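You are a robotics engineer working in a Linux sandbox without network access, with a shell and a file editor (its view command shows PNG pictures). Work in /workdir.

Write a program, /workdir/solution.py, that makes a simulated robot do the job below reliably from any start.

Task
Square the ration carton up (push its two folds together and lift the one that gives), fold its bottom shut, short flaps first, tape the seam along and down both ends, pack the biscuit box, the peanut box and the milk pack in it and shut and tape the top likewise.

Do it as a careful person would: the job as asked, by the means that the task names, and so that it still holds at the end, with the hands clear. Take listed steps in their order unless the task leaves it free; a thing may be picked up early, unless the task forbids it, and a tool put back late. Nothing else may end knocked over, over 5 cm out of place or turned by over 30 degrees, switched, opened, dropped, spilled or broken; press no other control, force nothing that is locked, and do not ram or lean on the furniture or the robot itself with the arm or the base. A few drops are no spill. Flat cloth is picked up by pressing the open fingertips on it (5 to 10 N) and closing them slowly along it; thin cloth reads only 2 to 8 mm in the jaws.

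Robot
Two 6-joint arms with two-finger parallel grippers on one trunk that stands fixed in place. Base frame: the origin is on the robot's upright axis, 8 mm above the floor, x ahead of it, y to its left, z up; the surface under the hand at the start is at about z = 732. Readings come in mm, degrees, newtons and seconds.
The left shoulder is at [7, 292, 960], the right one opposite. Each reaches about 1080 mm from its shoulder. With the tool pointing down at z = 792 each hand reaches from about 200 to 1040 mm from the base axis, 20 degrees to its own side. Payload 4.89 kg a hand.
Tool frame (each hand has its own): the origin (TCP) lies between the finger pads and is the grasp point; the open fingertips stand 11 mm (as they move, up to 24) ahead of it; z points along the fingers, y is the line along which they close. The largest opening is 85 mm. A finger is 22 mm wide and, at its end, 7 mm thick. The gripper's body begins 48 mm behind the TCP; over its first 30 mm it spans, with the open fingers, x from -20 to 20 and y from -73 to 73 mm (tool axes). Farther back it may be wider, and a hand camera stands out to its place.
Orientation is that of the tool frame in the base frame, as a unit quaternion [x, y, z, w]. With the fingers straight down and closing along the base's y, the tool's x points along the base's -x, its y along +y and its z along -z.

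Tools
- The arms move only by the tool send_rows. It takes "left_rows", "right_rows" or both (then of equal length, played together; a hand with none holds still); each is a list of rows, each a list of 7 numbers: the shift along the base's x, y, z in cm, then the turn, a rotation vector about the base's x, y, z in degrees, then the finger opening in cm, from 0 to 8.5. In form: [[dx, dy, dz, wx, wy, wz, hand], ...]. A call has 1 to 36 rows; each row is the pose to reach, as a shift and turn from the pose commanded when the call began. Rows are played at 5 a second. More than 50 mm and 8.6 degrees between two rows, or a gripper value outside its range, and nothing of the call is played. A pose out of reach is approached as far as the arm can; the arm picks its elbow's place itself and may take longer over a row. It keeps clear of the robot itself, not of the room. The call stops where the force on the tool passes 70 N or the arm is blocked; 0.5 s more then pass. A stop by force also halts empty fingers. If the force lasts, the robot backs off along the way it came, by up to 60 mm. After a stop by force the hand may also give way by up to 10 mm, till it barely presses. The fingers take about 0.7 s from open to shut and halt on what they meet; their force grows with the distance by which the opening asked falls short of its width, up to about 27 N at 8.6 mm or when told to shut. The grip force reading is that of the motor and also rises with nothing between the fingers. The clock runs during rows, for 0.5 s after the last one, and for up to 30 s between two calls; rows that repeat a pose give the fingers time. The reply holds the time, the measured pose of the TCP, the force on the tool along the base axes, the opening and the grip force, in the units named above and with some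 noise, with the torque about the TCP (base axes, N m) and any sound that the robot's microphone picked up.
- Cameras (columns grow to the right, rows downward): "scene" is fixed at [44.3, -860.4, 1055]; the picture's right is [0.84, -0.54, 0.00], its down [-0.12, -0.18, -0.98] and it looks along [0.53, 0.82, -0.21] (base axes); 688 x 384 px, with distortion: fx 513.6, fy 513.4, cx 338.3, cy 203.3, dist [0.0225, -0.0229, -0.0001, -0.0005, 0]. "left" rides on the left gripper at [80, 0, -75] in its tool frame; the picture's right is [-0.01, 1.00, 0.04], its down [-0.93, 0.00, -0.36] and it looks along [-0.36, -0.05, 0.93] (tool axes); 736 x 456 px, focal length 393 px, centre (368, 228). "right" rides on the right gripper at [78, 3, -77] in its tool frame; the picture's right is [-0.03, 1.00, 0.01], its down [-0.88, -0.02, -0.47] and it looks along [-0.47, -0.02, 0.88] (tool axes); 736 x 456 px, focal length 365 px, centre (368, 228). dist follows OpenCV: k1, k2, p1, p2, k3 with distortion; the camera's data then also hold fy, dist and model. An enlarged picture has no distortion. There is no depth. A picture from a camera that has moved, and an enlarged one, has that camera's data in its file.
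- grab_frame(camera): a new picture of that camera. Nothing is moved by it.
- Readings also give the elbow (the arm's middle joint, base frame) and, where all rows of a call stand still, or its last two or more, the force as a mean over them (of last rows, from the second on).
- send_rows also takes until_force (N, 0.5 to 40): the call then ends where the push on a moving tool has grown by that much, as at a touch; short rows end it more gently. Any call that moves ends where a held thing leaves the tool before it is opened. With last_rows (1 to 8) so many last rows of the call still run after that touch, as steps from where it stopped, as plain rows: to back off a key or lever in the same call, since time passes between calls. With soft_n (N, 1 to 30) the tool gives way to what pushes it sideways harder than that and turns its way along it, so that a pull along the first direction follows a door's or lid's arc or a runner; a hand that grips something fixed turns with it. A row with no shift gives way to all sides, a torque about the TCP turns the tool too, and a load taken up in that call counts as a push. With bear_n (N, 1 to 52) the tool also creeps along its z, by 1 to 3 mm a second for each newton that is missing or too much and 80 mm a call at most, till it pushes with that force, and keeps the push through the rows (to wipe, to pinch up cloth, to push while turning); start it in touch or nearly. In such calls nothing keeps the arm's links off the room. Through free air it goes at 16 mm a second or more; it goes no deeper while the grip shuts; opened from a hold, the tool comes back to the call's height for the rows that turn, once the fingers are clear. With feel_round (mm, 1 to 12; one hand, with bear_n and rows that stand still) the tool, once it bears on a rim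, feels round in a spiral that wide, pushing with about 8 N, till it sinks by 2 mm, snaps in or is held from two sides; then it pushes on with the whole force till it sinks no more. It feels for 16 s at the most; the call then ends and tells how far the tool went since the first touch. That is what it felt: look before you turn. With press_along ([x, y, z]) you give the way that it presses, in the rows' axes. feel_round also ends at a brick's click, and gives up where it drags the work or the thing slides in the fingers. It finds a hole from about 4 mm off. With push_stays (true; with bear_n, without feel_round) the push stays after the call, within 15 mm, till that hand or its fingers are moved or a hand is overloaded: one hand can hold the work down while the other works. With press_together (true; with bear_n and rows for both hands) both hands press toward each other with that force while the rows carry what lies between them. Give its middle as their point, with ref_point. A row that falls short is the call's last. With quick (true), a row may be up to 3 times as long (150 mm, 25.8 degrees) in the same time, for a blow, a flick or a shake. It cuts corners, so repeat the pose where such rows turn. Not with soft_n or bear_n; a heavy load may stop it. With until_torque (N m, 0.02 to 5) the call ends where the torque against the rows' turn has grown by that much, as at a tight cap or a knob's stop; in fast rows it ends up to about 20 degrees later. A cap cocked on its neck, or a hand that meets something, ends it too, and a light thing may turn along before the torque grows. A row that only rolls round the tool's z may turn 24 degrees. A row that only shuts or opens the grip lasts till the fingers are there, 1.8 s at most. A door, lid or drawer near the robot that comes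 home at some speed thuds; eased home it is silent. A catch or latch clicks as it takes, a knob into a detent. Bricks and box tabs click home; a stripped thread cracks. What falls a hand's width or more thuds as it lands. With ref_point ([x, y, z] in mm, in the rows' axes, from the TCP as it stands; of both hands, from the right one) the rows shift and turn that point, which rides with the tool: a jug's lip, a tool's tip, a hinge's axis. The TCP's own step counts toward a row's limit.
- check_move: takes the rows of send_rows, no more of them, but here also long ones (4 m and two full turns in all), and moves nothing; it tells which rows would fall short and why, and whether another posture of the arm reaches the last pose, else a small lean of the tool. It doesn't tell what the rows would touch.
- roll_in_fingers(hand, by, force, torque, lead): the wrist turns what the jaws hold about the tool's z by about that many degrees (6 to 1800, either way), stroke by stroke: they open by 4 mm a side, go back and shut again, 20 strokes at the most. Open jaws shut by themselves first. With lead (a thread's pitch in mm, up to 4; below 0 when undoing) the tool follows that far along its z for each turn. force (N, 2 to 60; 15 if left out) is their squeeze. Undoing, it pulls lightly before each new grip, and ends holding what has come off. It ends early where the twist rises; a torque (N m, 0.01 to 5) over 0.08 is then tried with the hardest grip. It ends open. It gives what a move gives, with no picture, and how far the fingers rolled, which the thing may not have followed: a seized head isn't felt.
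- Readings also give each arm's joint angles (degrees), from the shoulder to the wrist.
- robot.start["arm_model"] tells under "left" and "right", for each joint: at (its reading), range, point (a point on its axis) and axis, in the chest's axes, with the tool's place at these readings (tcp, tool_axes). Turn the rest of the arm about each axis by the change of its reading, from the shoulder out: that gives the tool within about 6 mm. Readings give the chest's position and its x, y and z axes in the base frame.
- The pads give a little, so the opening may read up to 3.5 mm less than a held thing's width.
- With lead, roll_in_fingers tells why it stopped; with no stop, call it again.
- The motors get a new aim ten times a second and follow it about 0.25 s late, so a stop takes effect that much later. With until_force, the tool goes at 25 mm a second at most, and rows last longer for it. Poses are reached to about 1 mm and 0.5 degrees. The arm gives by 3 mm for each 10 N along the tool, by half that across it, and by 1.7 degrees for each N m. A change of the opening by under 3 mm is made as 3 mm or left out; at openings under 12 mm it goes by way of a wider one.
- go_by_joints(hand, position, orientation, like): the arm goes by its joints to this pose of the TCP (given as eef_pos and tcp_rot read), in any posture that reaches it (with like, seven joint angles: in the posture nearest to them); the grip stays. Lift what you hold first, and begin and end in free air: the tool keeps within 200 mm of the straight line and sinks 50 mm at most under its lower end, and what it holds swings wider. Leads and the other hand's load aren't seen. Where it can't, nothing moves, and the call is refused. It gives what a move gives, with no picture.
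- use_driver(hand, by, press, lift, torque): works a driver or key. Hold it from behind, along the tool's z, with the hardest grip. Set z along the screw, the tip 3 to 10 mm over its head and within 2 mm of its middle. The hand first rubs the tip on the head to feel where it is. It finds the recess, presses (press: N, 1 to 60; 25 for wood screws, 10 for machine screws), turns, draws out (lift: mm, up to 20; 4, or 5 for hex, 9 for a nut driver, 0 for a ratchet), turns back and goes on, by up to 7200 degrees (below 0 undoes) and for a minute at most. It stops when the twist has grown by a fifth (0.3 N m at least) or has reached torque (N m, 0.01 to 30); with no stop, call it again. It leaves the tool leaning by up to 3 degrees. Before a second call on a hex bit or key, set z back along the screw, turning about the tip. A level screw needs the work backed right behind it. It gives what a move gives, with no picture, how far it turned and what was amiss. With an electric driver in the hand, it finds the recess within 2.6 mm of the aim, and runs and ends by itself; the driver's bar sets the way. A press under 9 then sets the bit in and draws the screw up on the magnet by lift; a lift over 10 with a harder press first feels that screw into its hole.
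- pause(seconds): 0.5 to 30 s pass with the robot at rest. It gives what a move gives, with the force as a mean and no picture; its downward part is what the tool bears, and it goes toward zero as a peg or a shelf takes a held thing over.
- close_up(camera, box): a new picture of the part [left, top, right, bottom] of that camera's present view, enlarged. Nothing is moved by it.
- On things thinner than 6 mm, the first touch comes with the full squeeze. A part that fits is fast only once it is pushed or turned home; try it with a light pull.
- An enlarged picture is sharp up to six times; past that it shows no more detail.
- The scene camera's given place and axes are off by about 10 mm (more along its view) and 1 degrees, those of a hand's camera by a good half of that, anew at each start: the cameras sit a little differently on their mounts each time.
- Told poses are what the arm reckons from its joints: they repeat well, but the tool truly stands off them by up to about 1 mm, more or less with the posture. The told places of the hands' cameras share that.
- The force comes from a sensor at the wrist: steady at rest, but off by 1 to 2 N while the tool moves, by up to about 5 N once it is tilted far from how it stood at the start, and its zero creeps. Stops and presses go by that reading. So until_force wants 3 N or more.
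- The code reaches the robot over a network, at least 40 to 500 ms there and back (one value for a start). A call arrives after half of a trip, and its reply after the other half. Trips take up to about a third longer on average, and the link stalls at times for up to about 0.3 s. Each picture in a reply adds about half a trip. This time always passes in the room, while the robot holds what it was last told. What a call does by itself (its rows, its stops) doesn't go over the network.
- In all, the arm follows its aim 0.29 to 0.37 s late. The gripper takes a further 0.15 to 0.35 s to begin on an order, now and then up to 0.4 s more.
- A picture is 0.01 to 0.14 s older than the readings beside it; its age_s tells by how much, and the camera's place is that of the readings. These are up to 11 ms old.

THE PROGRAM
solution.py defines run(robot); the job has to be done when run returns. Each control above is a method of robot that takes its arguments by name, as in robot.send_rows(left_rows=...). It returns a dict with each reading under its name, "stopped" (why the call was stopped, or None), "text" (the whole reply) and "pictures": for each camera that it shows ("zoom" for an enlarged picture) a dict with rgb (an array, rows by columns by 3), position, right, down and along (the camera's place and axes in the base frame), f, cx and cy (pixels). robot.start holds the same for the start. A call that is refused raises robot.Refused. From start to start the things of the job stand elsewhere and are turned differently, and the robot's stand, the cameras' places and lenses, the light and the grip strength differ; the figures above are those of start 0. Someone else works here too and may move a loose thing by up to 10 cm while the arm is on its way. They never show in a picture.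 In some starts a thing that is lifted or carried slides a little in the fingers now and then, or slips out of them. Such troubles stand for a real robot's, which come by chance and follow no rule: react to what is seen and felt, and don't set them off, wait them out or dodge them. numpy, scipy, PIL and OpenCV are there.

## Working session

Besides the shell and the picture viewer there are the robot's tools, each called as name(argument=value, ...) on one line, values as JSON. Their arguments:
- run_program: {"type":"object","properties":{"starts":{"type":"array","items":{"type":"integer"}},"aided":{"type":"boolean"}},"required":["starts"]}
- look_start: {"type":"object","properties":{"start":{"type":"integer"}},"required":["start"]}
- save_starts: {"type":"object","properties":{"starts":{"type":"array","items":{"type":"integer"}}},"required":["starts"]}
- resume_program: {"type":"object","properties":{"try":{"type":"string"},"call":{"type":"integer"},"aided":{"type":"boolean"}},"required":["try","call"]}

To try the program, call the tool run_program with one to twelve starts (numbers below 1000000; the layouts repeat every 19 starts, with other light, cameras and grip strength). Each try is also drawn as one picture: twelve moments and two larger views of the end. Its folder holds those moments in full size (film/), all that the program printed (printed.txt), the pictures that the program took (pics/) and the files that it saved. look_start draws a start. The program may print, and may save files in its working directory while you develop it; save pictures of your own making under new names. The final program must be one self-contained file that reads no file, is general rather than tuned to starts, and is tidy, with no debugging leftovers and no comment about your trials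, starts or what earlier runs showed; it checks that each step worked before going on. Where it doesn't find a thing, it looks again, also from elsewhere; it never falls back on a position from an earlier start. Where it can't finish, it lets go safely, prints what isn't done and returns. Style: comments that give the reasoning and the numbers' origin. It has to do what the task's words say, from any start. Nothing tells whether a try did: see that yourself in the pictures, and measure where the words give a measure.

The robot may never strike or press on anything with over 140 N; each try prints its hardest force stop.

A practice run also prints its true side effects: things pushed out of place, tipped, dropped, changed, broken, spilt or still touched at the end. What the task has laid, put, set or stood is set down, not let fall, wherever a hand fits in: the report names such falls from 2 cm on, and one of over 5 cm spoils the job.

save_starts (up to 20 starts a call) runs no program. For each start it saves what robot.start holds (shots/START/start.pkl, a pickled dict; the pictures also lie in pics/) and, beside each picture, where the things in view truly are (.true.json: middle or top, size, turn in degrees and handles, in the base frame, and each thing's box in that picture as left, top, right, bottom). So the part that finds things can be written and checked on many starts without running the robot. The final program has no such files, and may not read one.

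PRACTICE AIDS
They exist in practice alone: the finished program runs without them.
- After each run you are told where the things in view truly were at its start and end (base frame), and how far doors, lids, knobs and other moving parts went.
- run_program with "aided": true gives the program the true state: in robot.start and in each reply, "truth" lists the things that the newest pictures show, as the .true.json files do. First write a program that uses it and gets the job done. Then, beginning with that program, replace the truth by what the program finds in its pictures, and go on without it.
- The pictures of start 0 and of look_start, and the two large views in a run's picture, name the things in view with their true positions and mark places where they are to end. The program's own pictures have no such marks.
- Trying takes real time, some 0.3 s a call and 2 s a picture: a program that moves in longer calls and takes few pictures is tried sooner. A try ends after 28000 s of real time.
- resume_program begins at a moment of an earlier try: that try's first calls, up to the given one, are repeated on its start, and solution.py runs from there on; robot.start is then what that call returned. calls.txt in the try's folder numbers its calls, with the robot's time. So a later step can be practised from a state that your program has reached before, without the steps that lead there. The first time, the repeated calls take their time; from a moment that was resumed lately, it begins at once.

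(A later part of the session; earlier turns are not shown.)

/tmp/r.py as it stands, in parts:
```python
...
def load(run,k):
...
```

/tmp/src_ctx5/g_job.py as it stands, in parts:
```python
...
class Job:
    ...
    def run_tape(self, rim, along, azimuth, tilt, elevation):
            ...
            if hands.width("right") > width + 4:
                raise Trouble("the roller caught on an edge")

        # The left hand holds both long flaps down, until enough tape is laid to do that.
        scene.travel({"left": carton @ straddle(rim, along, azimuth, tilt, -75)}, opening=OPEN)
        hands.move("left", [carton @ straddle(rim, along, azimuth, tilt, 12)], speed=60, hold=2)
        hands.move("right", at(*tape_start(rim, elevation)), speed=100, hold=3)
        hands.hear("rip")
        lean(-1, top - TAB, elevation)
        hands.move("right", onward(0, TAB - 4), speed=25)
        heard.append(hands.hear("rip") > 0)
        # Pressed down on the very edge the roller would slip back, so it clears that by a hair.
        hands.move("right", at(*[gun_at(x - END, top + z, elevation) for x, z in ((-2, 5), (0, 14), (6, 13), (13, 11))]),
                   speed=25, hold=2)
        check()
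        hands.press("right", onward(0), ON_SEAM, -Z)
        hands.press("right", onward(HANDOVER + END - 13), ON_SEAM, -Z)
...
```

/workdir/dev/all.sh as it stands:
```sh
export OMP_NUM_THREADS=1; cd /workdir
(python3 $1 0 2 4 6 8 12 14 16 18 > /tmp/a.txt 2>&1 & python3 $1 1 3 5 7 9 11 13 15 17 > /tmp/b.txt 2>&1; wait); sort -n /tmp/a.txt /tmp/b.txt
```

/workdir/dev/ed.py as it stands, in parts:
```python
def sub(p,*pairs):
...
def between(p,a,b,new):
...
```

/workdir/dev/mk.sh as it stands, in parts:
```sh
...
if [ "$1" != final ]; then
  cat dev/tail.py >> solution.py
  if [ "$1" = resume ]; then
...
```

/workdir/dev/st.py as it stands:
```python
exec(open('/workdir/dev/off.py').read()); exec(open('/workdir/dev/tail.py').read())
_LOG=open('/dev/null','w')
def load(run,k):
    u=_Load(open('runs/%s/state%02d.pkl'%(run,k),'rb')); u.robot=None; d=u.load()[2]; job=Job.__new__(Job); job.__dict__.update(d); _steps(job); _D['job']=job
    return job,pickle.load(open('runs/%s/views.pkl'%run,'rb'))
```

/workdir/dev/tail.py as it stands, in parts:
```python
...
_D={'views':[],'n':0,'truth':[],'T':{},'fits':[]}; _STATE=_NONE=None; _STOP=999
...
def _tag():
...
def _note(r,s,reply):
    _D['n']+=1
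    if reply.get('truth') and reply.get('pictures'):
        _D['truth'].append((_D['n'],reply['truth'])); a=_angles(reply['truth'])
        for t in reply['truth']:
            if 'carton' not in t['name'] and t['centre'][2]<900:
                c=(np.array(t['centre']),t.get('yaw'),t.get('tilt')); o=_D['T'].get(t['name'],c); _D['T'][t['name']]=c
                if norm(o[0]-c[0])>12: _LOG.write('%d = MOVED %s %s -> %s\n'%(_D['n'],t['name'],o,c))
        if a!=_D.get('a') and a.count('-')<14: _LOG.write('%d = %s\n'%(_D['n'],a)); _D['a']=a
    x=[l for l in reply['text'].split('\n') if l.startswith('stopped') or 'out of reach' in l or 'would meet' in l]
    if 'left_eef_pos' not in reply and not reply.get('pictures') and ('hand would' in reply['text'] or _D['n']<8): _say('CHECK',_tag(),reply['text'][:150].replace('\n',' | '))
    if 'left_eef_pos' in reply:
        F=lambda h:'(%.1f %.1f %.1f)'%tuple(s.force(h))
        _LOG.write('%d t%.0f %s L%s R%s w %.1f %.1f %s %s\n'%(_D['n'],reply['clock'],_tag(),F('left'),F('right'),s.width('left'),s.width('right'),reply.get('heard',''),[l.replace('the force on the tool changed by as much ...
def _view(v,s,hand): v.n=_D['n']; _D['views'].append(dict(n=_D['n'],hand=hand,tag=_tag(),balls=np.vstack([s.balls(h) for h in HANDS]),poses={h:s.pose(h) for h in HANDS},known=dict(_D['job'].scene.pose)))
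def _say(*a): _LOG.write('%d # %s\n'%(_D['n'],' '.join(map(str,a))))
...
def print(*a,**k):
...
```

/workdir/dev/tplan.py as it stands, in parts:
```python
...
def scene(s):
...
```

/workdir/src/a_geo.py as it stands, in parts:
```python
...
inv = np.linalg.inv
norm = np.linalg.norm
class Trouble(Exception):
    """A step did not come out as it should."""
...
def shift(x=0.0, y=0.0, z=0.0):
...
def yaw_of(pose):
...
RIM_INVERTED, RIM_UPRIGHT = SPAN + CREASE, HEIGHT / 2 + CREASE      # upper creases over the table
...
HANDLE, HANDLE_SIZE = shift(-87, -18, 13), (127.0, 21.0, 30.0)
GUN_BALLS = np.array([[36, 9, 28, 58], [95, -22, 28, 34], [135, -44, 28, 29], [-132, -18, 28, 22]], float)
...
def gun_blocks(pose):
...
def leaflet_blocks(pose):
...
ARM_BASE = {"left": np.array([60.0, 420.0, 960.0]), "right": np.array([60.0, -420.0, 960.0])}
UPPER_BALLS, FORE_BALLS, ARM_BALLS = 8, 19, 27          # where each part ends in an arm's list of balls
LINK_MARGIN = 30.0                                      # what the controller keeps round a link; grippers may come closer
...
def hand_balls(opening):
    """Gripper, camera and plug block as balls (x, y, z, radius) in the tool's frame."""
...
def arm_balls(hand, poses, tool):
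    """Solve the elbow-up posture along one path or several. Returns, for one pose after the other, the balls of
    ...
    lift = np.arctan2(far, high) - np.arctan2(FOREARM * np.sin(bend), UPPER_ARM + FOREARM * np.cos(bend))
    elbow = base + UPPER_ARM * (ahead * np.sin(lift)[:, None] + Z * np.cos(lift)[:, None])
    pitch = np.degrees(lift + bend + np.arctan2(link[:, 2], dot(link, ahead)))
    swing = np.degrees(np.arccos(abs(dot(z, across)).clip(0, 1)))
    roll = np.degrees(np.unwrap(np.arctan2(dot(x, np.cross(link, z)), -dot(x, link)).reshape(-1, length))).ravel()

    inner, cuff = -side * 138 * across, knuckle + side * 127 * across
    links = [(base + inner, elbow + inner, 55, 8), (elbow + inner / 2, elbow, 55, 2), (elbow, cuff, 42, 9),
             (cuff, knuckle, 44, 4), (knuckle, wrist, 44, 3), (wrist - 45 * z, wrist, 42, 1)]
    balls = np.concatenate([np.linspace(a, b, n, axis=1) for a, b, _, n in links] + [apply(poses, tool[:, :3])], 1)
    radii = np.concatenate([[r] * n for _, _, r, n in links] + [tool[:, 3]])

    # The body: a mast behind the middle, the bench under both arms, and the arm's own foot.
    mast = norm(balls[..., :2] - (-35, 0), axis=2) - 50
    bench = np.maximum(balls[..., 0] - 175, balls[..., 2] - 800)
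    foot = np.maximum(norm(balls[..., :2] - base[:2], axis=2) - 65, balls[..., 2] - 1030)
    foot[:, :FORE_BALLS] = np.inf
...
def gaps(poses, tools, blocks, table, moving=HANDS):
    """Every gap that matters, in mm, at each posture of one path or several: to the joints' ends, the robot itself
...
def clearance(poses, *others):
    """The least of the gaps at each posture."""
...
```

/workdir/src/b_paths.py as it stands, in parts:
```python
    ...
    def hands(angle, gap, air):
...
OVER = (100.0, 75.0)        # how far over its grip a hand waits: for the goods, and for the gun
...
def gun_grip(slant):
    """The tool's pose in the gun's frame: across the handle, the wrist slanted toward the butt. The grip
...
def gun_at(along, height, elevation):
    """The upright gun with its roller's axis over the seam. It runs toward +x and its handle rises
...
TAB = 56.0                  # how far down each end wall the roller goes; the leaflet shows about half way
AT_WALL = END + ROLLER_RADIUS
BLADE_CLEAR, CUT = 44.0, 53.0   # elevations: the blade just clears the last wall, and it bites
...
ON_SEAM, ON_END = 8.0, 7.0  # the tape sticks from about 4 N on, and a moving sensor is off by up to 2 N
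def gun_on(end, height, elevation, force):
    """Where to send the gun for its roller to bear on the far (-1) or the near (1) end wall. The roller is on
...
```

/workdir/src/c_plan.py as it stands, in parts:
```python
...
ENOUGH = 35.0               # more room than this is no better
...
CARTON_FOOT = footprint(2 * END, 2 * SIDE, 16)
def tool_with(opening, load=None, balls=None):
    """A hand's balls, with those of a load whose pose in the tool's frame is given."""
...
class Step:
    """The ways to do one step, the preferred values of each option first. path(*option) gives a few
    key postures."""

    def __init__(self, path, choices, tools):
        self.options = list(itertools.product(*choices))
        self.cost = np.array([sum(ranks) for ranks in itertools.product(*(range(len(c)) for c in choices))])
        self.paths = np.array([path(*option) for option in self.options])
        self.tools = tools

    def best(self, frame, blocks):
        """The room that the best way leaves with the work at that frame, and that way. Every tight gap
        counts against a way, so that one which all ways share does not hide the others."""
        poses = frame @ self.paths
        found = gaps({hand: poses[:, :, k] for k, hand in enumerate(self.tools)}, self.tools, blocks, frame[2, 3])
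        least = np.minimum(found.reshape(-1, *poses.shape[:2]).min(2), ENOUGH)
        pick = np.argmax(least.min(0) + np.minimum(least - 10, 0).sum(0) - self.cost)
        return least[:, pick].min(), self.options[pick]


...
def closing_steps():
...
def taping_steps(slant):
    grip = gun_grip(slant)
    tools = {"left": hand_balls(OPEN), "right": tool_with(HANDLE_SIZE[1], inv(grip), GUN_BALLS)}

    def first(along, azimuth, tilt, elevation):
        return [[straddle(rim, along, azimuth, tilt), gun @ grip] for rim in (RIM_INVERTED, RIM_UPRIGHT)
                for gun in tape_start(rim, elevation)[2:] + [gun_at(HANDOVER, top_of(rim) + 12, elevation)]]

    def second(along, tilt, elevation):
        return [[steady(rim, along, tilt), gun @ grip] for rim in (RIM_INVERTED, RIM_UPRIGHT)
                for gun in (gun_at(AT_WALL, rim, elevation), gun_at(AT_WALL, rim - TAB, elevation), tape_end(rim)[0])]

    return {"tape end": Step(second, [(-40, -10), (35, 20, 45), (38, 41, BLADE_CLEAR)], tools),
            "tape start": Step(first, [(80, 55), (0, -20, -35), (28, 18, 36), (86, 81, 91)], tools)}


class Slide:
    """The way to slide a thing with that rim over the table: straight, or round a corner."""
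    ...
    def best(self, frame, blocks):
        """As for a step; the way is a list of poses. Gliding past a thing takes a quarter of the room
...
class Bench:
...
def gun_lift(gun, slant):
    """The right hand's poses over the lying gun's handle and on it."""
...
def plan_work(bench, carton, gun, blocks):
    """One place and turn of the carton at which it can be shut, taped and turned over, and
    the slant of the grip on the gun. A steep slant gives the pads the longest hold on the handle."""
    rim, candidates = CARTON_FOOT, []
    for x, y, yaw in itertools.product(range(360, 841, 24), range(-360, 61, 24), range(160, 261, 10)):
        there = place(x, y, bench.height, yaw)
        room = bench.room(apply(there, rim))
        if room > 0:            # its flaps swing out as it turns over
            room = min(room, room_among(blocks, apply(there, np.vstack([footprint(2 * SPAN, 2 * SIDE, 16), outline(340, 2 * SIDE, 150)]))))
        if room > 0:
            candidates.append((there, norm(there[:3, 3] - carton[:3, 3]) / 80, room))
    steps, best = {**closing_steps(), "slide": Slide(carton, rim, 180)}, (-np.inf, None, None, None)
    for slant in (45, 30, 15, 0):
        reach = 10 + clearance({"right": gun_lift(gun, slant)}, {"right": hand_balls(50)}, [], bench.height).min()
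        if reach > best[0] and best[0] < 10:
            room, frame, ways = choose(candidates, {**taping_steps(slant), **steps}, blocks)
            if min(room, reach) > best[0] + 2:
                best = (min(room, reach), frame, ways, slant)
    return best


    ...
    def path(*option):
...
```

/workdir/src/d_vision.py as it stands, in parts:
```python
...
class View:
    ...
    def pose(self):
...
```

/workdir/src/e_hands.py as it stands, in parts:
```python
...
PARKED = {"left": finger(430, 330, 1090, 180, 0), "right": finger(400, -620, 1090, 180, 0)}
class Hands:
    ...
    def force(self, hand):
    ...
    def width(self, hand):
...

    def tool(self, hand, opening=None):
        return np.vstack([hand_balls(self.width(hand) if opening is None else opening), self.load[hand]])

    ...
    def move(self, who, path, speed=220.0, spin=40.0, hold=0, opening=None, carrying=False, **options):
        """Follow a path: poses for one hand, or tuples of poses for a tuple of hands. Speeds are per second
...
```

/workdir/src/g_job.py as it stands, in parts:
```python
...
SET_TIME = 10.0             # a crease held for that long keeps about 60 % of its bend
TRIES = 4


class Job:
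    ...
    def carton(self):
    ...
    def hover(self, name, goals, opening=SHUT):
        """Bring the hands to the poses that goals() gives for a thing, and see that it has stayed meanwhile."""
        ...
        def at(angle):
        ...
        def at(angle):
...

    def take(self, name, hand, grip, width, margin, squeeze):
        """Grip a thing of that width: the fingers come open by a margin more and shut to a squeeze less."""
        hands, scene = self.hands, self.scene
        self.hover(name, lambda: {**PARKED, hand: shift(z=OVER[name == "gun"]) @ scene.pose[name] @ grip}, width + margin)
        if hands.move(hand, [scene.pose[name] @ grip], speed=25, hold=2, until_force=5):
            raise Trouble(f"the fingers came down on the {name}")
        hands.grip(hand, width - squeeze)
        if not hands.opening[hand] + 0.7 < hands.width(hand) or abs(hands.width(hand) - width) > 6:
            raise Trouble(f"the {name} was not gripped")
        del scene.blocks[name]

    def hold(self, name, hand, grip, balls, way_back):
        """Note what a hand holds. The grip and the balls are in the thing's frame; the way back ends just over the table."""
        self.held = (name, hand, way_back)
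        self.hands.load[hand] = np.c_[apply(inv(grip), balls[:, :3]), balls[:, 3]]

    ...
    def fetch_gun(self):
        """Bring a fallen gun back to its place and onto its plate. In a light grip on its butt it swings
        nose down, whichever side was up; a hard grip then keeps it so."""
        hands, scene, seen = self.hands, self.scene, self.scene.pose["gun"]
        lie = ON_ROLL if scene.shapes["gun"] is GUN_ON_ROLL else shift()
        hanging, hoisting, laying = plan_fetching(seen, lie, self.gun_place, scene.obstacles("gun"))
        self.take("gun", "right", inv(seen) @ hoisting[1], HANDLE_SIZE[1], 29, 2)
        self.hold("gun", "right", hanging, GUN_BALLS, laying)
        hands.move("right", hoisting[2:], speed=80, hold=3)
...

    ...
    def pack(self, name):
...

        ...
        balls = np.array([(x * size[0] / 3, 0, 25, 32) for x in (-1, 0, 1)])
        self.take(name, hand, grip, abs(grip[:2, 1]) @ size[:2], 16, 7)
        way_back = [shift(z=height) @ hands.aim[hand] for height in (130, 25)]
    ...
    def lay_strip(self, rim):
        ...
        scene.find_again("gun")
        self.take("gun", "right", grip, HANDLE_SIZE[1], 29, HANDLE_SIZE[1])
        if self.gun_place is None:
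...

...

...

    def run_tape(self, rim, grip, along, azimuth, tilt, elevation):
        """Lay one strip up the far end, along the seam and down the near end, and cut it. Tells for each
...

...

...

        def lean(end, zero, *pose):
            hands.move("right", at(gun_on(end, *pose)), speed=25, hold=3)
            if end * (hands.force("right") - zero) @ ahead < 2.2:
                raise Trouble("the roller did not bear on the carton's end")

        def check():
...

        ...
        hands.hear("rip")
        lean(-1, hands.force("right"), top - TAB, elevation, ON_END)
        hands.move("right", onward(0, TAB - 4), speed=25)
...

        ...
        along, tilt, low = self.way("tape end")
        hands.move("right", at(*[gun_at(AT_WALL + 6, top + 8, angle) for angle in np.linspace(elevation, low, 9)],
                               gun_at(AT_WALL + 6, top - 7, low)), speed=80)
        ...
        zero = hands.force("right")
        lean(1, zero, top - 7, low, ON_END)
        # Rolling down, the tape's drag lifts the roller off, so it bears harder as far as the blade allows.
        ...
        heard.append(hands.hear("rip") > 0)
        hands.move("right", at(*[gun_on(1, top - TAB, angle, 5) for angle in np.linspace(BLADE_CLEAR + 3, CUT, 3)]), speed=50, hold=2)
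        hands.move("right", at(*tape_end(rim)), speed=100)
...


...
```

View /workdir/runs/045_start25/film.png

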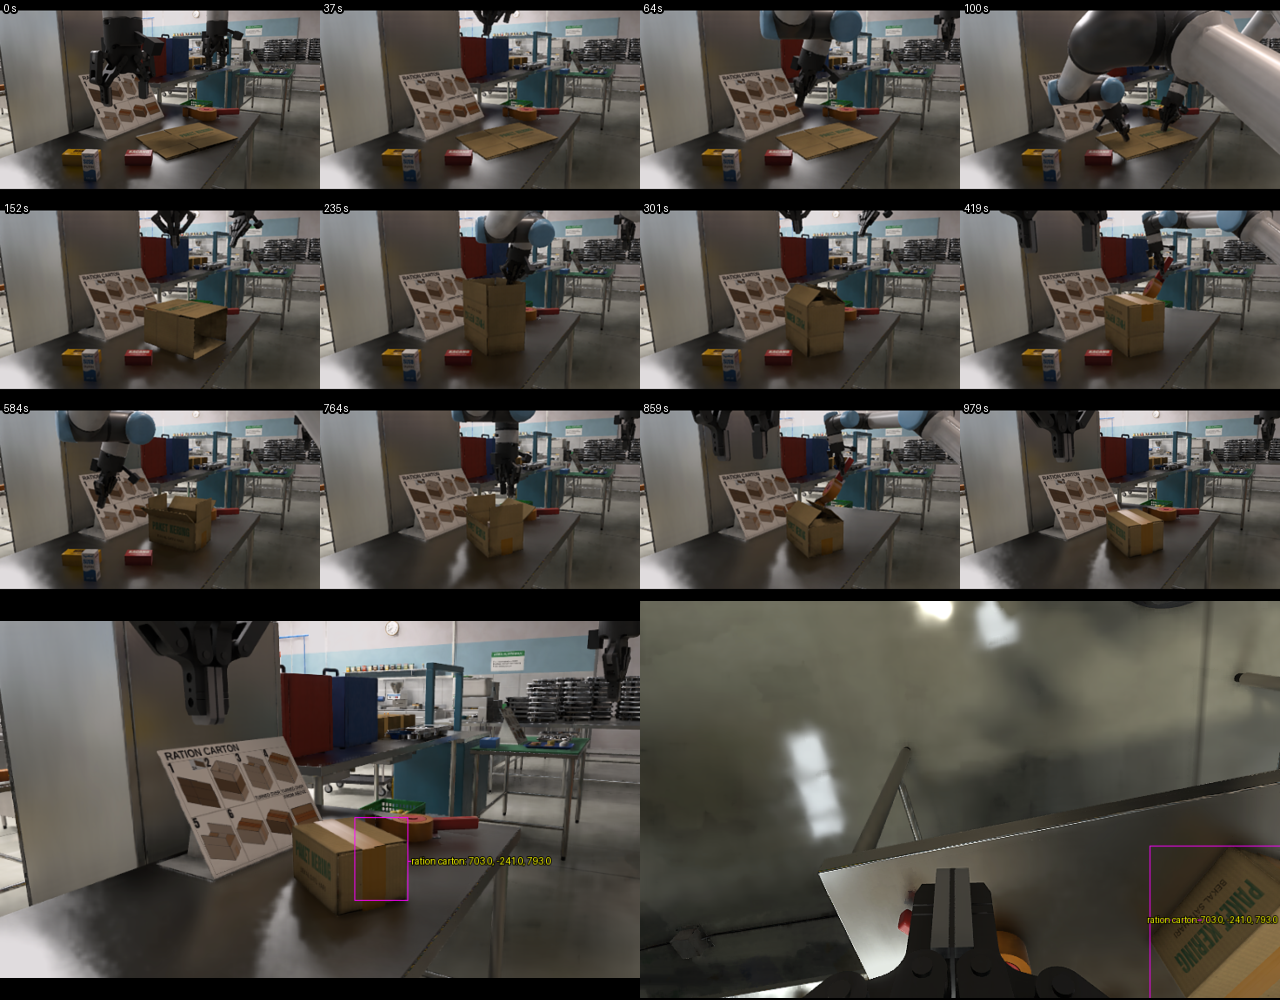

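```bash
cd /workdir && cat > dev/t21.py <<'EOF'
__name__='x'
exec(open('/workdir/dev/tplan.py').read())
np.set_printoptions(suppress=True,precision=0,linewidth=170)
names='stretch fold swing roll pitch body self table'.split()
for s in map(int,sys.argv[1:]):
    bench,flat,gun,leaf,goods=scene(s); blocks=gun_blocks(gun)+leaflet_blocks(leaf)+list(goods.values())
    A,B,sl,wa,w,C,wc=pickle.load(open('/workdir/dev/B%d.pkl'%s,'rb'))
    grip=gun_grip(sl); tools={"right": tool_with(HANDLE_SIZE[1], inv(grip), GUN_BALLS)}
    out=[]
    for el in (20,26,32,38,44):
        P=np.array([B@g@grip for rim in (RIM_INVERTED,RIM_UPRIGHT) for g in (gun_at(AT_WALL, rim, el), gun_at(AT_WALL, rim - TAB, el))])
        G=gaps({'right':P},tools,blocks,bench.height).min(1); k=G.argmin()
        out.append('%d:%4.0f %-7s'%(el,G[k],names[k] if k<8 else 'blk%d'%(k-8)))
    print(s,'(%d,%d,%d)'%(B[0,3],B[1,3],yaw_of(B)),sl,'%.0f'%w,' '.join(out))
EOF
bash dev/all.sh dev/t21.py
```

```text
0 (504,-120,-149) 30 10 20: -83 self    26: -81 self    32: -56 self    38: -20 self    44:  10 self   
1 (720,-144,160) 45 19 20:  13 pitch   26:  43 pitch   32:  77 pitch   38:  95 blk5    44:  94 blk5   
2 (696,-144,170) 45 24 20: -44 pitch   26:  -1 pitch   32:  22 fold    38:  31 fold    44:  51 fold   
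3 (528,-264,-149) 30 13 20: -28 self    26: -26 self    32: -16 self    38:  -2 self    44:  15 self   
4 (600,-192,-149) 45 28 20: -21 self    26:  -7 self    32:  19 self    38:  48 self    44:  79 self   
5 (720,-96,160) 45 10 20:  20 body    26:  58 body    32:  80 blk4    38:  80 blk4    44:  79 blk4   
6 (720,-168,160) 45 9 20:  -3 pitch   26:  28 pitch   32:  64 pitch   38:  86 fold    44:  96 fold   
7 (624,-192,-149) 45 7 20:   9 self    26:  22 self    32:  46 self    38:  74 self    44:  81 swing  
8 (504,-288,-149) 30 -3 20: -22 self    26: -22 self    32: -20 self    38:  -9 self    44:   0 self   
9 (672,-168,170) 30 12 20: -82 pitch   26: -40 pitch   32: -18 fold    38:  -2 fold    44:  12 fold   
11 (504,-96,160) 45 25 20: -14 body    26:  24 body    32:  47 body    38:  50 blk5    44:  50 fold   
12 (528,-168,-160) 15 3 20: -66 self    26: -54 self    32: -40 self    38: -18 self    44:   5 self   
13 (528,-48,170) 45 34 20:  -5 pitch   26:  21 pitch   32:  45 fold    38:  36 fold    44:  36 fold   
14 (504,-96,160) 45 13 20:  -9 body    26:  30 body    32:  47 body    38:  60 fold    44:  51 fold   
15 (648,-144,-149) 45 20 20:  29 self    26:  47 self    32:  59 swing   38:  60 swing   44:  63 swing  
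16 (504,-96,160) 45 21 20: -11 body    26:  25 blk4    32:  25 blk4    38:  26 blk4    44:  27 blk4   
17 (528,-168,-160) 15 5 20: -67 self    26: -54 self    32: -40 self    38: -18 self    44:   5 self   
18 (648,-144,160) 45 32 20:  -9 pitch   26:  19 pitch   32:  52 pitch   38:  58 fold    44:  62 fold   
```

```bash
cd /workdir && cat > dev/t22.py <<'EOF'
__name__='x'
exec(open('/workdir/dev/tplan.py').read())
np.set_printoptions(suppress=True,precision=0,linewidth=170)
for s in map(int,sys.argv[1:]):
    bench,flat,gun,leaf,goods=scene(s); blocks=gun_blocks(gun)+leaflet_blocks(leaf)+list(goods.values())
    A,B,sl,wa,w,C,wc=pickle.load(open('/workdir/dev/B%d.pkl'%s,'rb'))
    grip=gun_grip(sl); tool=tool_with(HANDLE_SIZE[1], inv(grip), GUN_BALLS)
    print(s,'gun',gun[:2,3],round(yaw_of(gun)),'leaf',leaf[:2,3],round(yaw_of(leaf)),'goods',[tuple(g.pose[:2,3].round().astype(int).tolist()) for g in goods.values()],'reach',[round(clearance({"right": gun_lift(gun, k)}, {"right": hand_balls(50)}, [], bench.height).min()) for k in (45,30,15,0)])
    for el in (38,):
        P=np.array([B@g@grip for rim in (RIM_INVERTED,RIM_UPRIGHT) for g in (gun_at(AT_WALL, rim, el), gun_at(AT_WALL, rim - TAB, el))])
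        b,r,own=arm_balls('right',P,tool)
        d=norm(b[:,:UPPER_BALLS,None]-b[:,None,ARM_BALLS:],axis=3)-r[:UPPER_BALLS,None]-r[ARM_BALLS:]
        print('   ',el,d.min((0,1)),d.min((1,2)))
EOF
python3 dev/t22.py 0 3 8 9 12 17
```

```text
0 gun [ 468. -621.] 32 leaf [ 688. -210.] -5 goods [(342, 40), (453, 114), (620, 25)] reach [91, 105, 105, 105]
    38 [ 97.  81.  87.  68.  82.  48.  88.  37.  51.  53.  76.  10.  94. 120. 172. 197.  10.] [39. 21. 17. 10.]
3 gun [ 544. -523.] -11 leaf [676. -89.] 3 goods [(398, 207), (505, 220), (429, 64)] reach [-12, 50, 105, 105]
    38 [ 77.  68.  84.  73.  95.  78. 114.  94. 100. 124. 159.  75. 147.  91. 140. 161.  28.] [57. 42. 38. 28.]
8 gun [ 538. -613.] 19 leaf [ 637. -191.] 18 goods [(295, 42), (484, -13), (392, 218)] reach [81, 105, 105, 105]
    38 [ 52.  45.  60.  54.  74.  64.  95.  84.  86. 114. 153.  72. 133.  60. 108. 131.  21.] [46. 32. 26. 21.]
9 gun [ 660. -577.] -25 leaf [ 957. -362.] -10 goods [(840, 89), (834, 228), (739, 8)] reach [89, 105, 105, 105]
    38 [290. 288. 267. 264. 238. 233. 210. 203. 187. 138. 103. 152. 195. 307. 380. 405. 212.] [178. 141. 132. 103.]
12 gun [ 417. -499.] 14 leaf [ 664. -273.] -4 goods [(447, 98), (590, 196), (530, 24)] reach [-98, -56, -1, 60]
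    38 [ 97.  82.  90.  71.  88.  53.  97.  44.  63.  69.  95.  21. 106. 121. 172. 197.  12.] [28. 19. 14. 12.]
17 gun [ 516. -553.] -27 leaf [ 685. -192.] -14 goods [(571, 226), (406, 87), (559, 4)] reach [-28, 32, 86, 105]
    38 [ 98.  82.  90.  70.  88.  53.  97.  44.  63.  69.  95.  21. 106. 121. 172. 198.  12.] [27. 18. 14. 12.]
```

```bash
cd /workdir && python3 - <<'EOF'
s=open('dev/tail.py').read()
s=s.replace("""'%d t%.0f %s L%s R%s w %.1f %.1f %s %s\\n'%(_D['n'],reply['clock'],_tag(),F('left'),F('right'),s.width('left'),s.width('right'),""","""'%d t%.0f %s L%s R%s g%.0f,%.0f w %.1f %.1f %s %s\\n'%(_D['n'],reply['clock'],_tag(),F('left'),F('right'),reply['left_gripper_force'],reply['right_gripper_force'],s.width('left'),s.width('right'),""")
open('dev/tail.py','w').write(s)
g=open('src/g_job.py').read()
a=g.index('    def run_tape'); b=g.index('        lean(1, zero, top - 7, low, ON_END)')
body=g[a:b]+'''        t0=np.array(hands.reading['right_ft_torque'])
        def show(tag):
            print(tag,'F %.1f up %.1f'%((hands.force('right')-zero)@ahead,(hands.force('right')-zero)[2]),'M %.2f'%((np.array(hands.reading['right_ft_torque']))@carton[:3,1]),hands.width('right'),hands.reading['right_gripper_force'],hands.heard); hands.heard=[]
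        show('zero')
        for el,h in ((44,10),(38,30),(34,50)):
            hands.move("right", at(gun_on(1, top - h, el, -3)), speed=25, hold=3)
            for f in (0,2,4,6,8,10,12,15):
                hands.move("right", at(gun_on(1, top - h, el, f)), speed=25, hold=4); show('el %d f %d'%(el,f))
            hands.move("right", at(gun_on(1, top - h, el, -3)), speed=25, hold=3); show('off')
        raise KeyboardInterrupt
'''
open('dev/x_wall.py','w').write('\nclass _J:\n'+body+'Job.run_tape=_J.run_tape\n')
EOF
dev/mk.sh resume 045_start28 6 7 dev/x_wall.py
```

```text
162 # STAGE 6 tape the bottom
```

resume_program(try="045_start28", call=162, aided=true)

```text
start 28: the program ran to its end; ended at 414 s after 71 calls; force stops 0; side effects: wj carton back bottom is still touched; wj gun is still touched; picture: runs/047_start28/film.png
truly, at the start (base frame, mm): ration carton middle [664.0, -227.0, 739.0], turned -91.0 degrees; biscuit box middle [840.0, 89.0, 756.0], turned -165.0 degrees; ration carton inside top [614.0, -226.0, 811.0], turned -91.0 degrees; peanut box middle [834.0, 228.0, 754.0], turned 133.0 degrees; milk pack middle [739.0, 8.0, 788.0], turned -100.0 degrees; ration carton back wall middle [661.0, -367.0, 748.0], turned to 178.0 degrees (shut 90.0, open 0.0); ration carton right wall middle [661.0, -402.0, 742.0], turned to 2.0 degrees (shut 90.0, open 0.0); ration carton back top flap middle [753.0, -368.0, 748.0], turned to 0.0 degrees (shut 90.0, open 0.0); ration carton back bottom flap middle [570.0, -365.0, 748.0], turned to 0.0 degrees (shut 90.0, open 0.0); ration carton right top flap middle [748.0, -403.0, 742.0], turned to -0.0 degrees (shut 90.0, open 0.0); ration carton right bottom flap middle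 [573.0, -400.0, 742.0], turned to -0.0 degrees (shut 90.0, open 0.0); red tape gun middle [660.0, -577.0, 766.0], turned -25.0 degrees; ration carton front top flap middle [755.0, -229.0, 739.0], turned to 0.0 degrees (shut 90.0, open 0.0); ration carton left wall middle [664.0, -192.0, 746.0], turned to 2.0 degrees (shut 90.0, open 0.0); ration carton front bottom flap middle [572.0, -225.0, 739.0], turned to 0.0 degrees (shut 90.0, open 0.0); ration carton left top flap middle [752.0, -193.0, 746.0], turned to 0.0 degrees (shut 90.0, open 0.0)
truly, at the end (base frame, mm): ration carton middle [645.0, -233.0, 864.0], turned -12.0 degrees; biscuit box middle [840.0, 89.0, 756.0], turned -165.0 degrees; ration carton inside top [660.0, -163.0, 914.0], turned -12.0 degrees; peanut box middle [834.0, 228.0, 754.0], turned 133.0 degrees; milk pack middle [739.0, 8.0, 788.0], turned -100.0 degrees; ration carton back bottom flap middle [675.0, -129.0, 919.0], turned to 90.3 degrees (shut 90.0, open 0.0); red tape gun middle [456.0, -121.0, 982.0], turned -13.0 degrees; ration carton front bottom flap middle [653.0, -198.0, 919.0], turned to 90.2 degrees (shut 90.0, open 0.0); ration carton left bottom flap middle [594.0, -150.0, 916.0], turned to 90.0 degrees (shut 90.0, open 0.0); ration carton back top flap middle [682.0, -95.0, 773.0], turned to 0.9 degrees (shut 90.0, open 0.0); ration carton left wall middle [559.0, -140.0, 864.0], turned to 87.3 degrees (shut 90.0, open 0.0); ration carton front top flap middle [645.0, -233.0, 773.0], turned to 0.3 degrees (shut 90.0, open 0.0); ration carton left top flap middle [559.0, -140.0, 777.0], turned to 0.0 degrees (shut 90.0, open 0.0); leaflet middle [1063.0, -387.0, 870.0], turned -98.0 degrees
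truly, parts that move: ration carton back wall turns from 90 (shut) to 0 (open) degrees: 178 at the start, 45.2 to 178 on the way, 92.7 at the end; ration carton right wall turns from 90 (shut) to 0 (open) degrees: 2 at the start, 2 to 134.8 on the way, 87.3 at the end; ration carton back top flap turns from 90 (shut) to 0 (open) degrees: 0 at the start, -0.1 to 0.9 on the way, 0.9 at the end; ration carton back bottom flap turns from 90 (shut) to 0 (open) degrees: 0 at the start, -1.5 to 90.3 on the way, 90.3 at the end; ration carton right top flap turns from 90 (shut) to 0 (open) degrees: -0 at the start, -0 to -0 on the way, -0 at the end; ration carton right bottom flap turns from 90 (shut) to 0 (open) degrees: -0 at the start, -0 to 146.1 on the way, 90 at the end; ration carton front top flap turns from 90 (shut) to 0 (open) degrees: 0 at the start, 0 to 0.4 on the way, 0.3 at the end; ration carton left wall turns from 90 (shut) to 0 (open) degrees: 2 at the start, 2 to 134.8 on the way, 87.3 at the end
zero F 0.0 up 0.0 M -0.32 22.0 21.2 []
el 44 f 0 F 1.1 up -0.2 M -0.49 22.0 20.9 []
el 44 f 2 F 2.6 up -0.3 M -0.75 22.0 20.4 []
el 44 f 4 F 2.8 up -0.5 M -0.85 22.4 20.8 []
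el 44 f 6 F 3.3 up -0.7 M -0.83 22.8 20.7 []
el 44 f 8 F 3.1 up -0.6 M -0.87 23.1 20.7 []
el 44 f 10 F 3.2 up -0.5 M -0.84 23.1 20.4 []
el 44 f 12 F 3.3 up -0.6 M -0.84 23.7 21.1 []
el 44 f 15 F 3.6 up -0.1 M -0.87 24.1 20.8 []
off F -0.2 up 0.2 M -0.32 24.1 21.2 []
el 38 f 0 F -0.1 up -0.2 M -0.31 23.7 20.9 []
el 38 f 2 F 0.0 up -0.5 M -0.29 23.7 20.7 []
el 38 f 4 F 0.3 up -0.4 M -0.27 23.7 20.8 []
el 38 f 6 F 0.2 up -0.6 M -0.28 23.7 20.6 []
el 38 f 8 F -0.1 up -0.7 M -0.28 23.7 21.1 []
el 38 f 10 F 0.5 up -0.4 M -0.30 23.7 20.8 []
el 38 f 12 F 2.8 up 0.0 M -0.69 23.7 20.3 []
el 38 f 15 F 3.4 up -1.0 M -0.86 24.1 21.1 ['rip']
off F -0.3 up 0.0 M -0.31 24.1 21.2 []
el 34 f 0 F 0.0 up 0.0 M -0.33 24.1 21.0 []
el 34 f 2 F 0.2 up -0.1 M -0.31 24.1 21.1 []
el 34 f 4 F 0.2 up -0.3 M -0.27 24.1 20.6 []
el 34 f 6 F 0.3 up -0.5 M -0.31 24.1 21.1 []
el 34 f 8 F 0.1 up -0.3 M -0.32 24.1 21.1 []
el 34 f 10 F 0.3 up -0.3 M -0.31 24.1 20.9 []
el 34 f 12 F 2.0 up -0.5 M -0.58 24.1 20.8 []
el 34 f 15 F 3.5 up -0.5 M -0.89 24.1 20.8 []
off F -0.2 up 0.4 M -0.36 24.1 21.0 []
real 155
```

```bash
cd /workdir; cat > dev/t23.py <<'EOF'
exec(open('/workdir/dev/st.py').read())
import glob,os
for d in sorted(glob.glob('runs/03[678]*')+glob.glob('runs/045*')):
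    try:
        job,D=load(os.path.basename(d),1); r=job.hands.reading
        L=open(d+'/log.txt').read()
        w=re.findall(r'run_tape/lay_strip/tape L\(.*?\) R\((.*?)\)',L)
        print(os.path.basename(d),r['left_gripper_force'],r['right_gripper_force'],w[1] if w else '')
    except Exception as e: print(d,type(e).__name__)
EOF
python3 dev/t23.py 2>&1 | paste - - 
```

```text
036_start0 21.8 15.7 	036_start13 25.1 22.7 
036_start3 18.4 16.6 	036_start9 18.8 24.3 
037_start1 27.3 27.3 	037_start12 25.0 25.2 
037_start2 25.9 29.7 	037_start4 23.3 22.4 
037_start5 27.2 26.5 	037_start6 32.5 31.5 
037_start7 22.9 22.7 	037_start8 21.5 14.0 
038_start11 24.2 24.5 -0.2 -1.8 -4.8	038_start12 24.9 24.9 2.6 -1.7 -5.0
038_start14 33.0 29.7 	038_start15 32.9 32.8 -0.2 0.2 -1.6
038_start16 21.8 21.5 	038_start17 24.5 24.3 -1.5 -1.7 -4.1
runs/038_start18 FileNotFoundError	038_start2 26.5 29.8 1.0 -0.1 -2.9
runs/038_start3 FileNotFoundError	038_start5 26.8 26.5 1.4 -1.5 -4.6
038_start7 23.5 22.9 -0.4 2.0 -4.6	038_start8 21.8 19.7 -1.3 0.5 -5.1
045_start19 29.1 29.4 -2.7 1.8 -2.5	045_start20 34.0 30.2 -1.7 -0.2 -4.4
045_start22 21.0 22.1 -1.9 -1.1 -5.4	045_start23 23.9 32.4 0.9 0.0 -4.2
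045_start25 29.8 30.0 1.0 -0.1 -5.8	045_start27 22.8 22.4 1.8 0.9 -4.3
045_start28 12.4 17.3 0.3 -1.6 -4.1	045_start31 21.9 21.4 2.4 0.7 -0.9
045_start32 30.3 30.8 1.4 -1.1 -4.1	045_start37 18.9 19.7 -3.2 2.7 -5.7
```

```bash
cd /workdir && cat dev/ed.py; python3 - <<'EOF'
exec(open('dev/ed.py').read())
import inspect
EOF
cat dev/tplan.py | head -30
```

```text
def sub(p,*pairs):
    p='/workdir/'+p; s=open(p).read()
    for a,b in zip(pairs[::2],pairs[1::2]):
        assert s.count(a)==1,(p,a,s.count(a)); s=s.replace(a,b)
    open(p,'w').write(s)
def between(p,a,b,new):
    p='/workdir/'+p; s=open(p).read(); assert s.count(a)==1,(a,s.count(a)); i=s.index(a); j=s.index(b,i+len(a)) if b else len(s)
    open(p,'w').write(s[:i]+new+s[j:])
import sys,time,pickle
exec(''.join(open('/workdir/src/'+f).read() for f in('a_geo.py','b_paths.py','c_plan.py')))
TR=pickle.load(open('/workdir/dev/truths.pkl','rb'))
def scene(s):
    T=TR[s]; z=T['ration carton']['foot_top_z'][0]
    P=lambda k,d=0:place(*T[k]['centre'][:2],z,T[k]['yaw']+d)
    flat=P('ration carton'); gun=P('red tape gun'); leaf=P('leaflet',90)@shift(-96.5)
    goods={k:Block(P(k),T[k]['size']) for k in('biscuit box','peanut box','milk pack')}
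    pts=np.concatenate([Block(flat@FLAT_MIDDLE,FLAT_SIZE).corners(),gun_blocks(gun)[0].corners(),apply(leaf,[[0,-210,0],[0,210,0]])]+[g.corners() for g in goods.values()])
    return Bench(z,pts),flat,gun,leaf,goods
if __name__=='__main__':
  for s in map(int,sys.argv[1:]):
    bench,flat,gun,leaf,goods=scene(s); blocks=gun_blocks(gun)+leaflet_blocks(leaf)+list(goods.values())
    f=lambda F:'(%d,%d,%d)'%(F[0,3],F[1,3],yaw_of(F))
    t=time.time(); w,A,ways=plan_erecting(bench,flat,1,blocks); print(s,f(flat),'A %.0f'%w,f(A),'%.0fs'%(time.time()-t),end=' ')
    t=time.time(); w,B,ways,sl=plan_work(bench,A,gun,np.array([g.pose[:3,3]+10*Z for g in goods.values()]),blocks); print('B %.0f'%w,f(B),sl,'%.0fs'%(time.time()-t),end=' ')
    st={**closing_steps(),**taping_steps(sl)}; print({k:round(r) for k,v in st.items() if (r:=v.best(B,blocks)[0])<16},end=' ')
    cb=[Block(B,(2*END,2*SIDE,184)),Block(B@shift(z=135),(2*END,2*SIDE+100,30))]
    print('pick',[round(plan_packing(g.pose,g.size,e,B,cb+[b for b in blocks if b is not g])[0]) for g,e in zip(goods.values(),(1,-1,0))],flush=True)
```

```bash
cd /workdir && cp -r src /tmp/src_045 && python3 - <<'EOF'
exec(open('dev/ed.py').read())
sub('src/a_geo.py','(knuckle, wrist, 44, 3), (wrist','(knuckle - 25 * link, wrist, 44, 4), (wrist','8, 19, 27 ','8, 19, 28 ')
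EOF
cat > dev/t24.py <<'EOF'
__name__='x'
exec(open('/workdir/dev/tplan.py').read())
f=lambda F:'(%d,%d,%d)'%(F[0,3],F[1,3],yaw_of(F))
src=open('/workdir/src/c_plan.py').read()
for s in map(int,sys.argv[1:]):
    if s not in (0,3,8,9,12,17,6,5,7): continue
    bench,flat,gun,leaf,goods=scene(s); blocks=gun_blocks(gun)+leaflet_blocks(leaf)+list(goods.values())
    A=pickle.load(open('/workdir/dev/B%d.pkl'%s,'rb'))[0]
    for el in (44,32):
        exec(src.replace('(38, 41, BLADE_CLEAR)','(%d,)'%el).replace('range(160, 261, 10)','range(140, 271, 10)'))
        t=time.time(); w,B,ways,sl=plan_work(bench,A,gun,blocks)
        st={**closing_steps(),**taping_steps(sl),'slide':Slide(A,CARTON_FOOT,180)}
        print(s,el,'B %.0f'%w,f(B),sl,{k:round(r) for k,v in st.items() if (r:=v.best(B,blocks)[0])<16},'%.0f s'%(time.time()-t),flush=True)
EOF
bash dev/all.sh dev/t24.py
```

```text
0 32 B 7 (528,-144,160) 45 {'over': 7, 'tape end': 9, 'tape start': 15} 56 s
0 44 B 14 (528,-144,-160) 15 {'over': 14} 44 s
3 32 B 8 (504,-72,160) 30 {'tape end': 15} 63 s
3 44 B 13 (528,-264,-149) 30 {'over': 13, 'tape end': 15} 32 s
5 32 B 3 (720,-120,170) 45 {'over': 3, 'short': 3} 59 s
5 44 B 3 (720,-120,170) 45 {'over': 3, 'short': 3} 58 s
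6 32 B 9 (720,-168,160) 45 {'over': 9} 56 s
6 44 B 9 (720,-168,160) 45 {'over': 9} 54 s
7 32 B 7 (624,-192,-149) 45 {'short': 7} 58 s
7 44 B 7 (624,-192,-149) 45 {'short': 7} 62 s
8 32 B -6 (504,-312,-149) 30 {'over': -1, 'short': -6, 'tape end': 0, 'tape start': 12} 41 s
8 44 B -3 (504,-288,-149) 30 {'over': -3, 'tape end': 0, 'tape start': 6} 43 s
9 32 B 9 (696,-168,170) 30 {'over': 9, 'long': 9, 'tape end': 10} 69 s
9 44 B 12 (672,-168,170) 30 {'tape end': 12} 33 s
12 32 B -8 (528,-72,-170) 15 {'over': -8, 'tape end': -4, 'tape start': -3, 'slide': -5} 37 s
12 44 B 3 (528,-120,140) 15 {'over': 3} 41 s
17 32 B 0 (408,-48,160) 30 {'over': 0, 'tape end': 12} 54 s
17 44 B 5 (528,-168,-160) 15 {'over': 5, 'tape end': 5} 57 s
```

```bash
cd /workdir && python3 - <<'EOF'
exec(open('dev/ed.py').read())
sub('src/c_plan.py',
'''    key postures."""

    def __init__(self, path, choices, tools):
''','''    key postures. Where a way is poor in itself, limit(*option) is the most that its room counts for."""

    def __init__(self, path, choices, tools, limit=lambda *option: ENOUGH):
''',
'''        self.tools = tools

''','''        self.limits = np.array([limit(*option) for option in self.options])
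        self.tools = tools

''',
'.min(2), ENOUGH)\n        pick = np.argmax(least','.min(2), self.limits)\n        pick = np.argmax(least',
'''    return {"tape end": Step(second, [(-40, -10), (35, 20, 45), (38, 41, BLADE_CLEAR)], tools),
''','''    # The flatter the gun meets the near end, the harder a weak grip can press the roller on it.
    worth = {26: ENOUGH, 32: 12, 38: 5, BLADE_CLEAR: 1}
    return {"tape end": Step(second, [(-40, -10), (35, 20, 45), list(worth)], tools, lambda *option: worth[option[-1]]),
''')
sub('src/e_hands.py',
'''    def tool(self, hand''','''    def squeeze(self, hand):
        return self.reading[hand + "_gripper_force"]

    def tool(self, hand''')
between('src/g_job.py','    def take(self','    def hold(self','''    def take(self, name, hand, grip, width, margin, squeezes):
        """Grip a thing of that width. The fingers come open by a margin more, and shut to each of the
        squeezes less until they hold it with 5 N."""
        hands, scene = self.hands, self.scene
        self.hover(name, lambda: {**PARKED, hand: shift(z=OVER[name == "gun"]) @ scene.pose[name] @ grip}, width + margin)
        if hands.move(hand, [scene.pose[name] @ grip], speed=25, hold=2, until_force=5):
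            raise Trouble(f"the fingers came down on the {name}")
        for squeeze in squeezes:
            hands.grip(hand, max(width + 4, hands.opening[hand]))       # they make no step under 3 mm
            hands.grip(hand, width - squeeze)
            if hands.squeeze(hand) > 5:
                break
        if not hands.opening[hand] + 0.5 < hands.width(hand) or abs(hands.width(hand) - width) > 6:
            raise Trouble(f"the {name} was not gripped")
        del scene.blocks[name]

''')
sub('src/g_job.py','HANDLE_SIZE[1], 29, 2)','HANDLE_SIZE[1], 29, [2])',
'''        self.take(name, hand, grip, abs(grip[:2, 1]) @ size[:2], 16, 7)''','''        self.take(name, hand, grip, abs(grip[:2, 1]) @ size[:2], 16, GENTLY)''',
'HANDLE_SIZE[1], 29, HANDLE_SIZE[1])','HANDLE_SIZE[1], 29, [HANDLE_SIZE[1]])',
'''TRIES = 4
''','''GENTLY = (3, 4.3, 5.6, 7)   # squeezes in mm, each some 4 N harder: a light box is crushed from about 12 N on
TRIES = 4
''',
'''        def lean(end, zero, *pose):
            hands.move("right", at(gun_on(end, *pose)), speed=25, hold=3)
            if end * (hands.force("right") - zero) @ ahead < 2.2:
                raise Trouble("the roller did not bear on the carton's end")
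''','''        def lean(end, zero, height, angle, force=ON_END):
            """Ask for more force on an end till enough is felt or the fingers yield, and tell how much that took."""
            for _ in range(4):
                hands.move("right", at(gun_on(end, height, angle, force)), speed=25, hold=3)
                felt = end * (hands.force("right") - zero) @ ahead
                if felt > (2.2 if hands.width("right") > width + 0.6 else 5.2):
                    return force
                force += min(ON_END - felt, 5)
            raise Trouble("the roller did not bear on the carton's end")
''',
'top - TAB, elevation, ON_END)','top - TAB, elevation)',
'np.linspace(elevation, low, 9)','np.linspace(elevation, low, 11)',
'''        lean(1, zero, top - 7, low, ON_END)
        # Rolling down, the tape's drag lifts the roller off, so it bears harder as far as the blade allows.
        lean(1, zero, top - TAB, low, ON_END + 1 + (BLADE_CLEAR - low) / 2)
''','''        force = lean(1, zero, top - 7, low)
        # The push fades as the roller runs down, so it bears harder as far as the blade allows.
        lean(1, zero, top - TAB, low, force + (4 if low < BLADE_CLEAR else 1))
''',
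'np.linspace(BLADE_CLEAR + 3, CUT, 3)]), speed=50','np.arange(low + 3, CUT + 1, 3)]), speed=60')
EOF
bash dev/all.sh dev/tB.py; bash dev/all.sh dev/t21.py | cut -c1-100
```

```text
0 A 30 B 7 (528,-144,160) 45 {'over': 7, 'tape end': 9, 'tape start': 15} C [22, 22] stay [35, 32, 34] 1 47 0 s
1 A 17 B 13 (720,-144,170) 45 {'over': 15, 'short': 14, 'tape end': 13} C [23, 23] (720,-264,170) [33, 35, 35] 1 5 1 s
2 A 19 B 20 (648,-144,-149) 45 {} C [22, 22] stay [35, 33, 32] 1 10 0 s
3 A 21 B 8 (504,-72,160) 30 {'tape end': 12} C [22, 22] (544,-112,160) [35, 33, 34] 1 51 1 s
4 A 17 B 18 (624,-168,-149) 45 {} C [22, 22] (664,-208,-149) [31, 35, 35] 1 10 0 s
5 A 30 B 3 (720,-120,170) 45 {'over': 3, 'short': 3} C [15, 17] (720,-160,170) [6, 4, 35] 1 33 1 s
6 A 18 B 9 (720,-168,160) 45 {'over': 9} C [-2, -1] (720,-208,160) [-1, 15, 8] 1 34 1 s
7 A 35 B 7 (624,-192,-149) 45 {'short': 7} C [19, 19] stay [33, 27, 19] 1 40 0 s
8 A 32 B -6 (504,-312,-149) 30 {'over': -1, 'short': -6, 'tape end': 0, 'tape start': 12} C [22, 22] stay [35, 33, 35] 1 32 0 s
9 A 33 B 9 (696,-168,170) 30 {'over': 9, 'long': 9, 'tape end': 10} C [6, 6] stay [6, 33, 34] 1 49 0 s
11 A 20 B 24 (504,-96,160) 45 {} C [22, 22] (504,-136,160) [35, 34, 29] 1 6 1 s
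12 A 23 B -8 (528,-72,-170) 15 {'over': -8, 'tape end': -4, 'tape start': -3, 'slide': -5} C [22, 22] (528,-192,-170) [35, 35, 35] 1 34 1 s
13 A 27 B 30 (552,0,170) 45 {} C [22, 22] stay [35, 32, 34] 1 7 0 s
14 A 35 B 13 (504,-96,160) 45 {'over': 13, 'tape start': 14} C [22, 22] (504,-136,160) [30, 31, 35] 1 10 0 s
15 A 35 B 20 (648,-144,-149) 45 {} C [22, 22] stay [35, 32, 35] 0 5 0 s
16 A 35 B 21 (504,-96,160) 45 {} C [13, 13] stay [35, 34, 13] 1 10 0 s
17 A 34 B 0 (408,-48,160) 30 {'over': 0, 'tape end': 12} C [22, 22] (408,-168,160) [35, 35, 35] 1 57 1 s
18 A 35 B 23 (648,-120,160) 45 {} C [7, 7] stay [34, 35, 7] 1 9 1 s
0 (528,-144,160) 45 7 20: -14 body    26:  13 pitch   32:  23 fold    38:   9 fold    44:   2 fold  
1 (720,-144,170) 45 13 20: -29 pitch   26:  13 pitch   32:  42 fold    38:  53 fold    44:  72 fold 
2 (648,-144,-149) 45 20 20:  29 self    26:  48 self    32:  59 swing   38:  60 swing   44:  63 swin
3 (504,-72,160) 30 8 20: -23 body    26:  -4 pitch   32:  15 pitch   38:  36 pitch   44:  37 fold   
4 (624,-168,-149) 45 18 20:   1 self    26:  18 self    32:  45 self    38:  74 swing   44:  74 swin
5 (720,-120,170) 45 3 20: -15 pitch   26:  24 pitch   32:  62 fold    38:  71 fold    44:  89 fold  
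6 (720,-168,160) 45 9 20: -13 body    26:  25 body    32:  61 body    38:  86 fold    44:  96 fold  
7 (624,-192,-149) 45 7 20:   9 self    26:  22 self    32:  46 self    38:  74 self    44:  81 swing
8 (504,-312,-149) 30 -6 20:  -8 self    26:  -3 self    32:  -0 self    38:   5 self    44:  13 self
9 (696,-168,170) 30 9 20: -57 pitch   26: -17 pitch   32:  10 fold    38:  25 fold    44:  38 swing 
11 (504,-96,160) 45 24 20: -14 body    26:  24 body    32:  47 body    38:  50 blk5    44:  50 fold 
12 (528,-72,-170) 15 -8 20: -49 fold    26: -27 fold    32:  -4 fold    38:  16 swing   44:  11 swin
13 (552,0,170) 45 30 20:  -8 body    26:  30 body    32:  52 blk6    38:  54 blk6    44:  56 blk6   
14 (504,-96,160) 45 13 20:  -9 body    26:  30 body    32:  47 body    38:  60 fold    44:  51 fold 
15 (648,-144,-149) 45 20 20:  29 self    26:  47 self    32:  59 swing   38:  60 swing   44:  63 swi
16 (504,-96,160) 45 21 20: -11 body    26:  25 blk4    32:  25 blk4    38:  26 blk4    44:  27 blk4 
17 (408,-48,160) 30 0 20: -39 body    26: -13 body    32:  12 body    38:  32 body    44:  46 body  
18 (648,-120,160) 45 23 20: -14 body    26:  23 body    32:  59 body    38:  81 fold    44:  84 fold
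```

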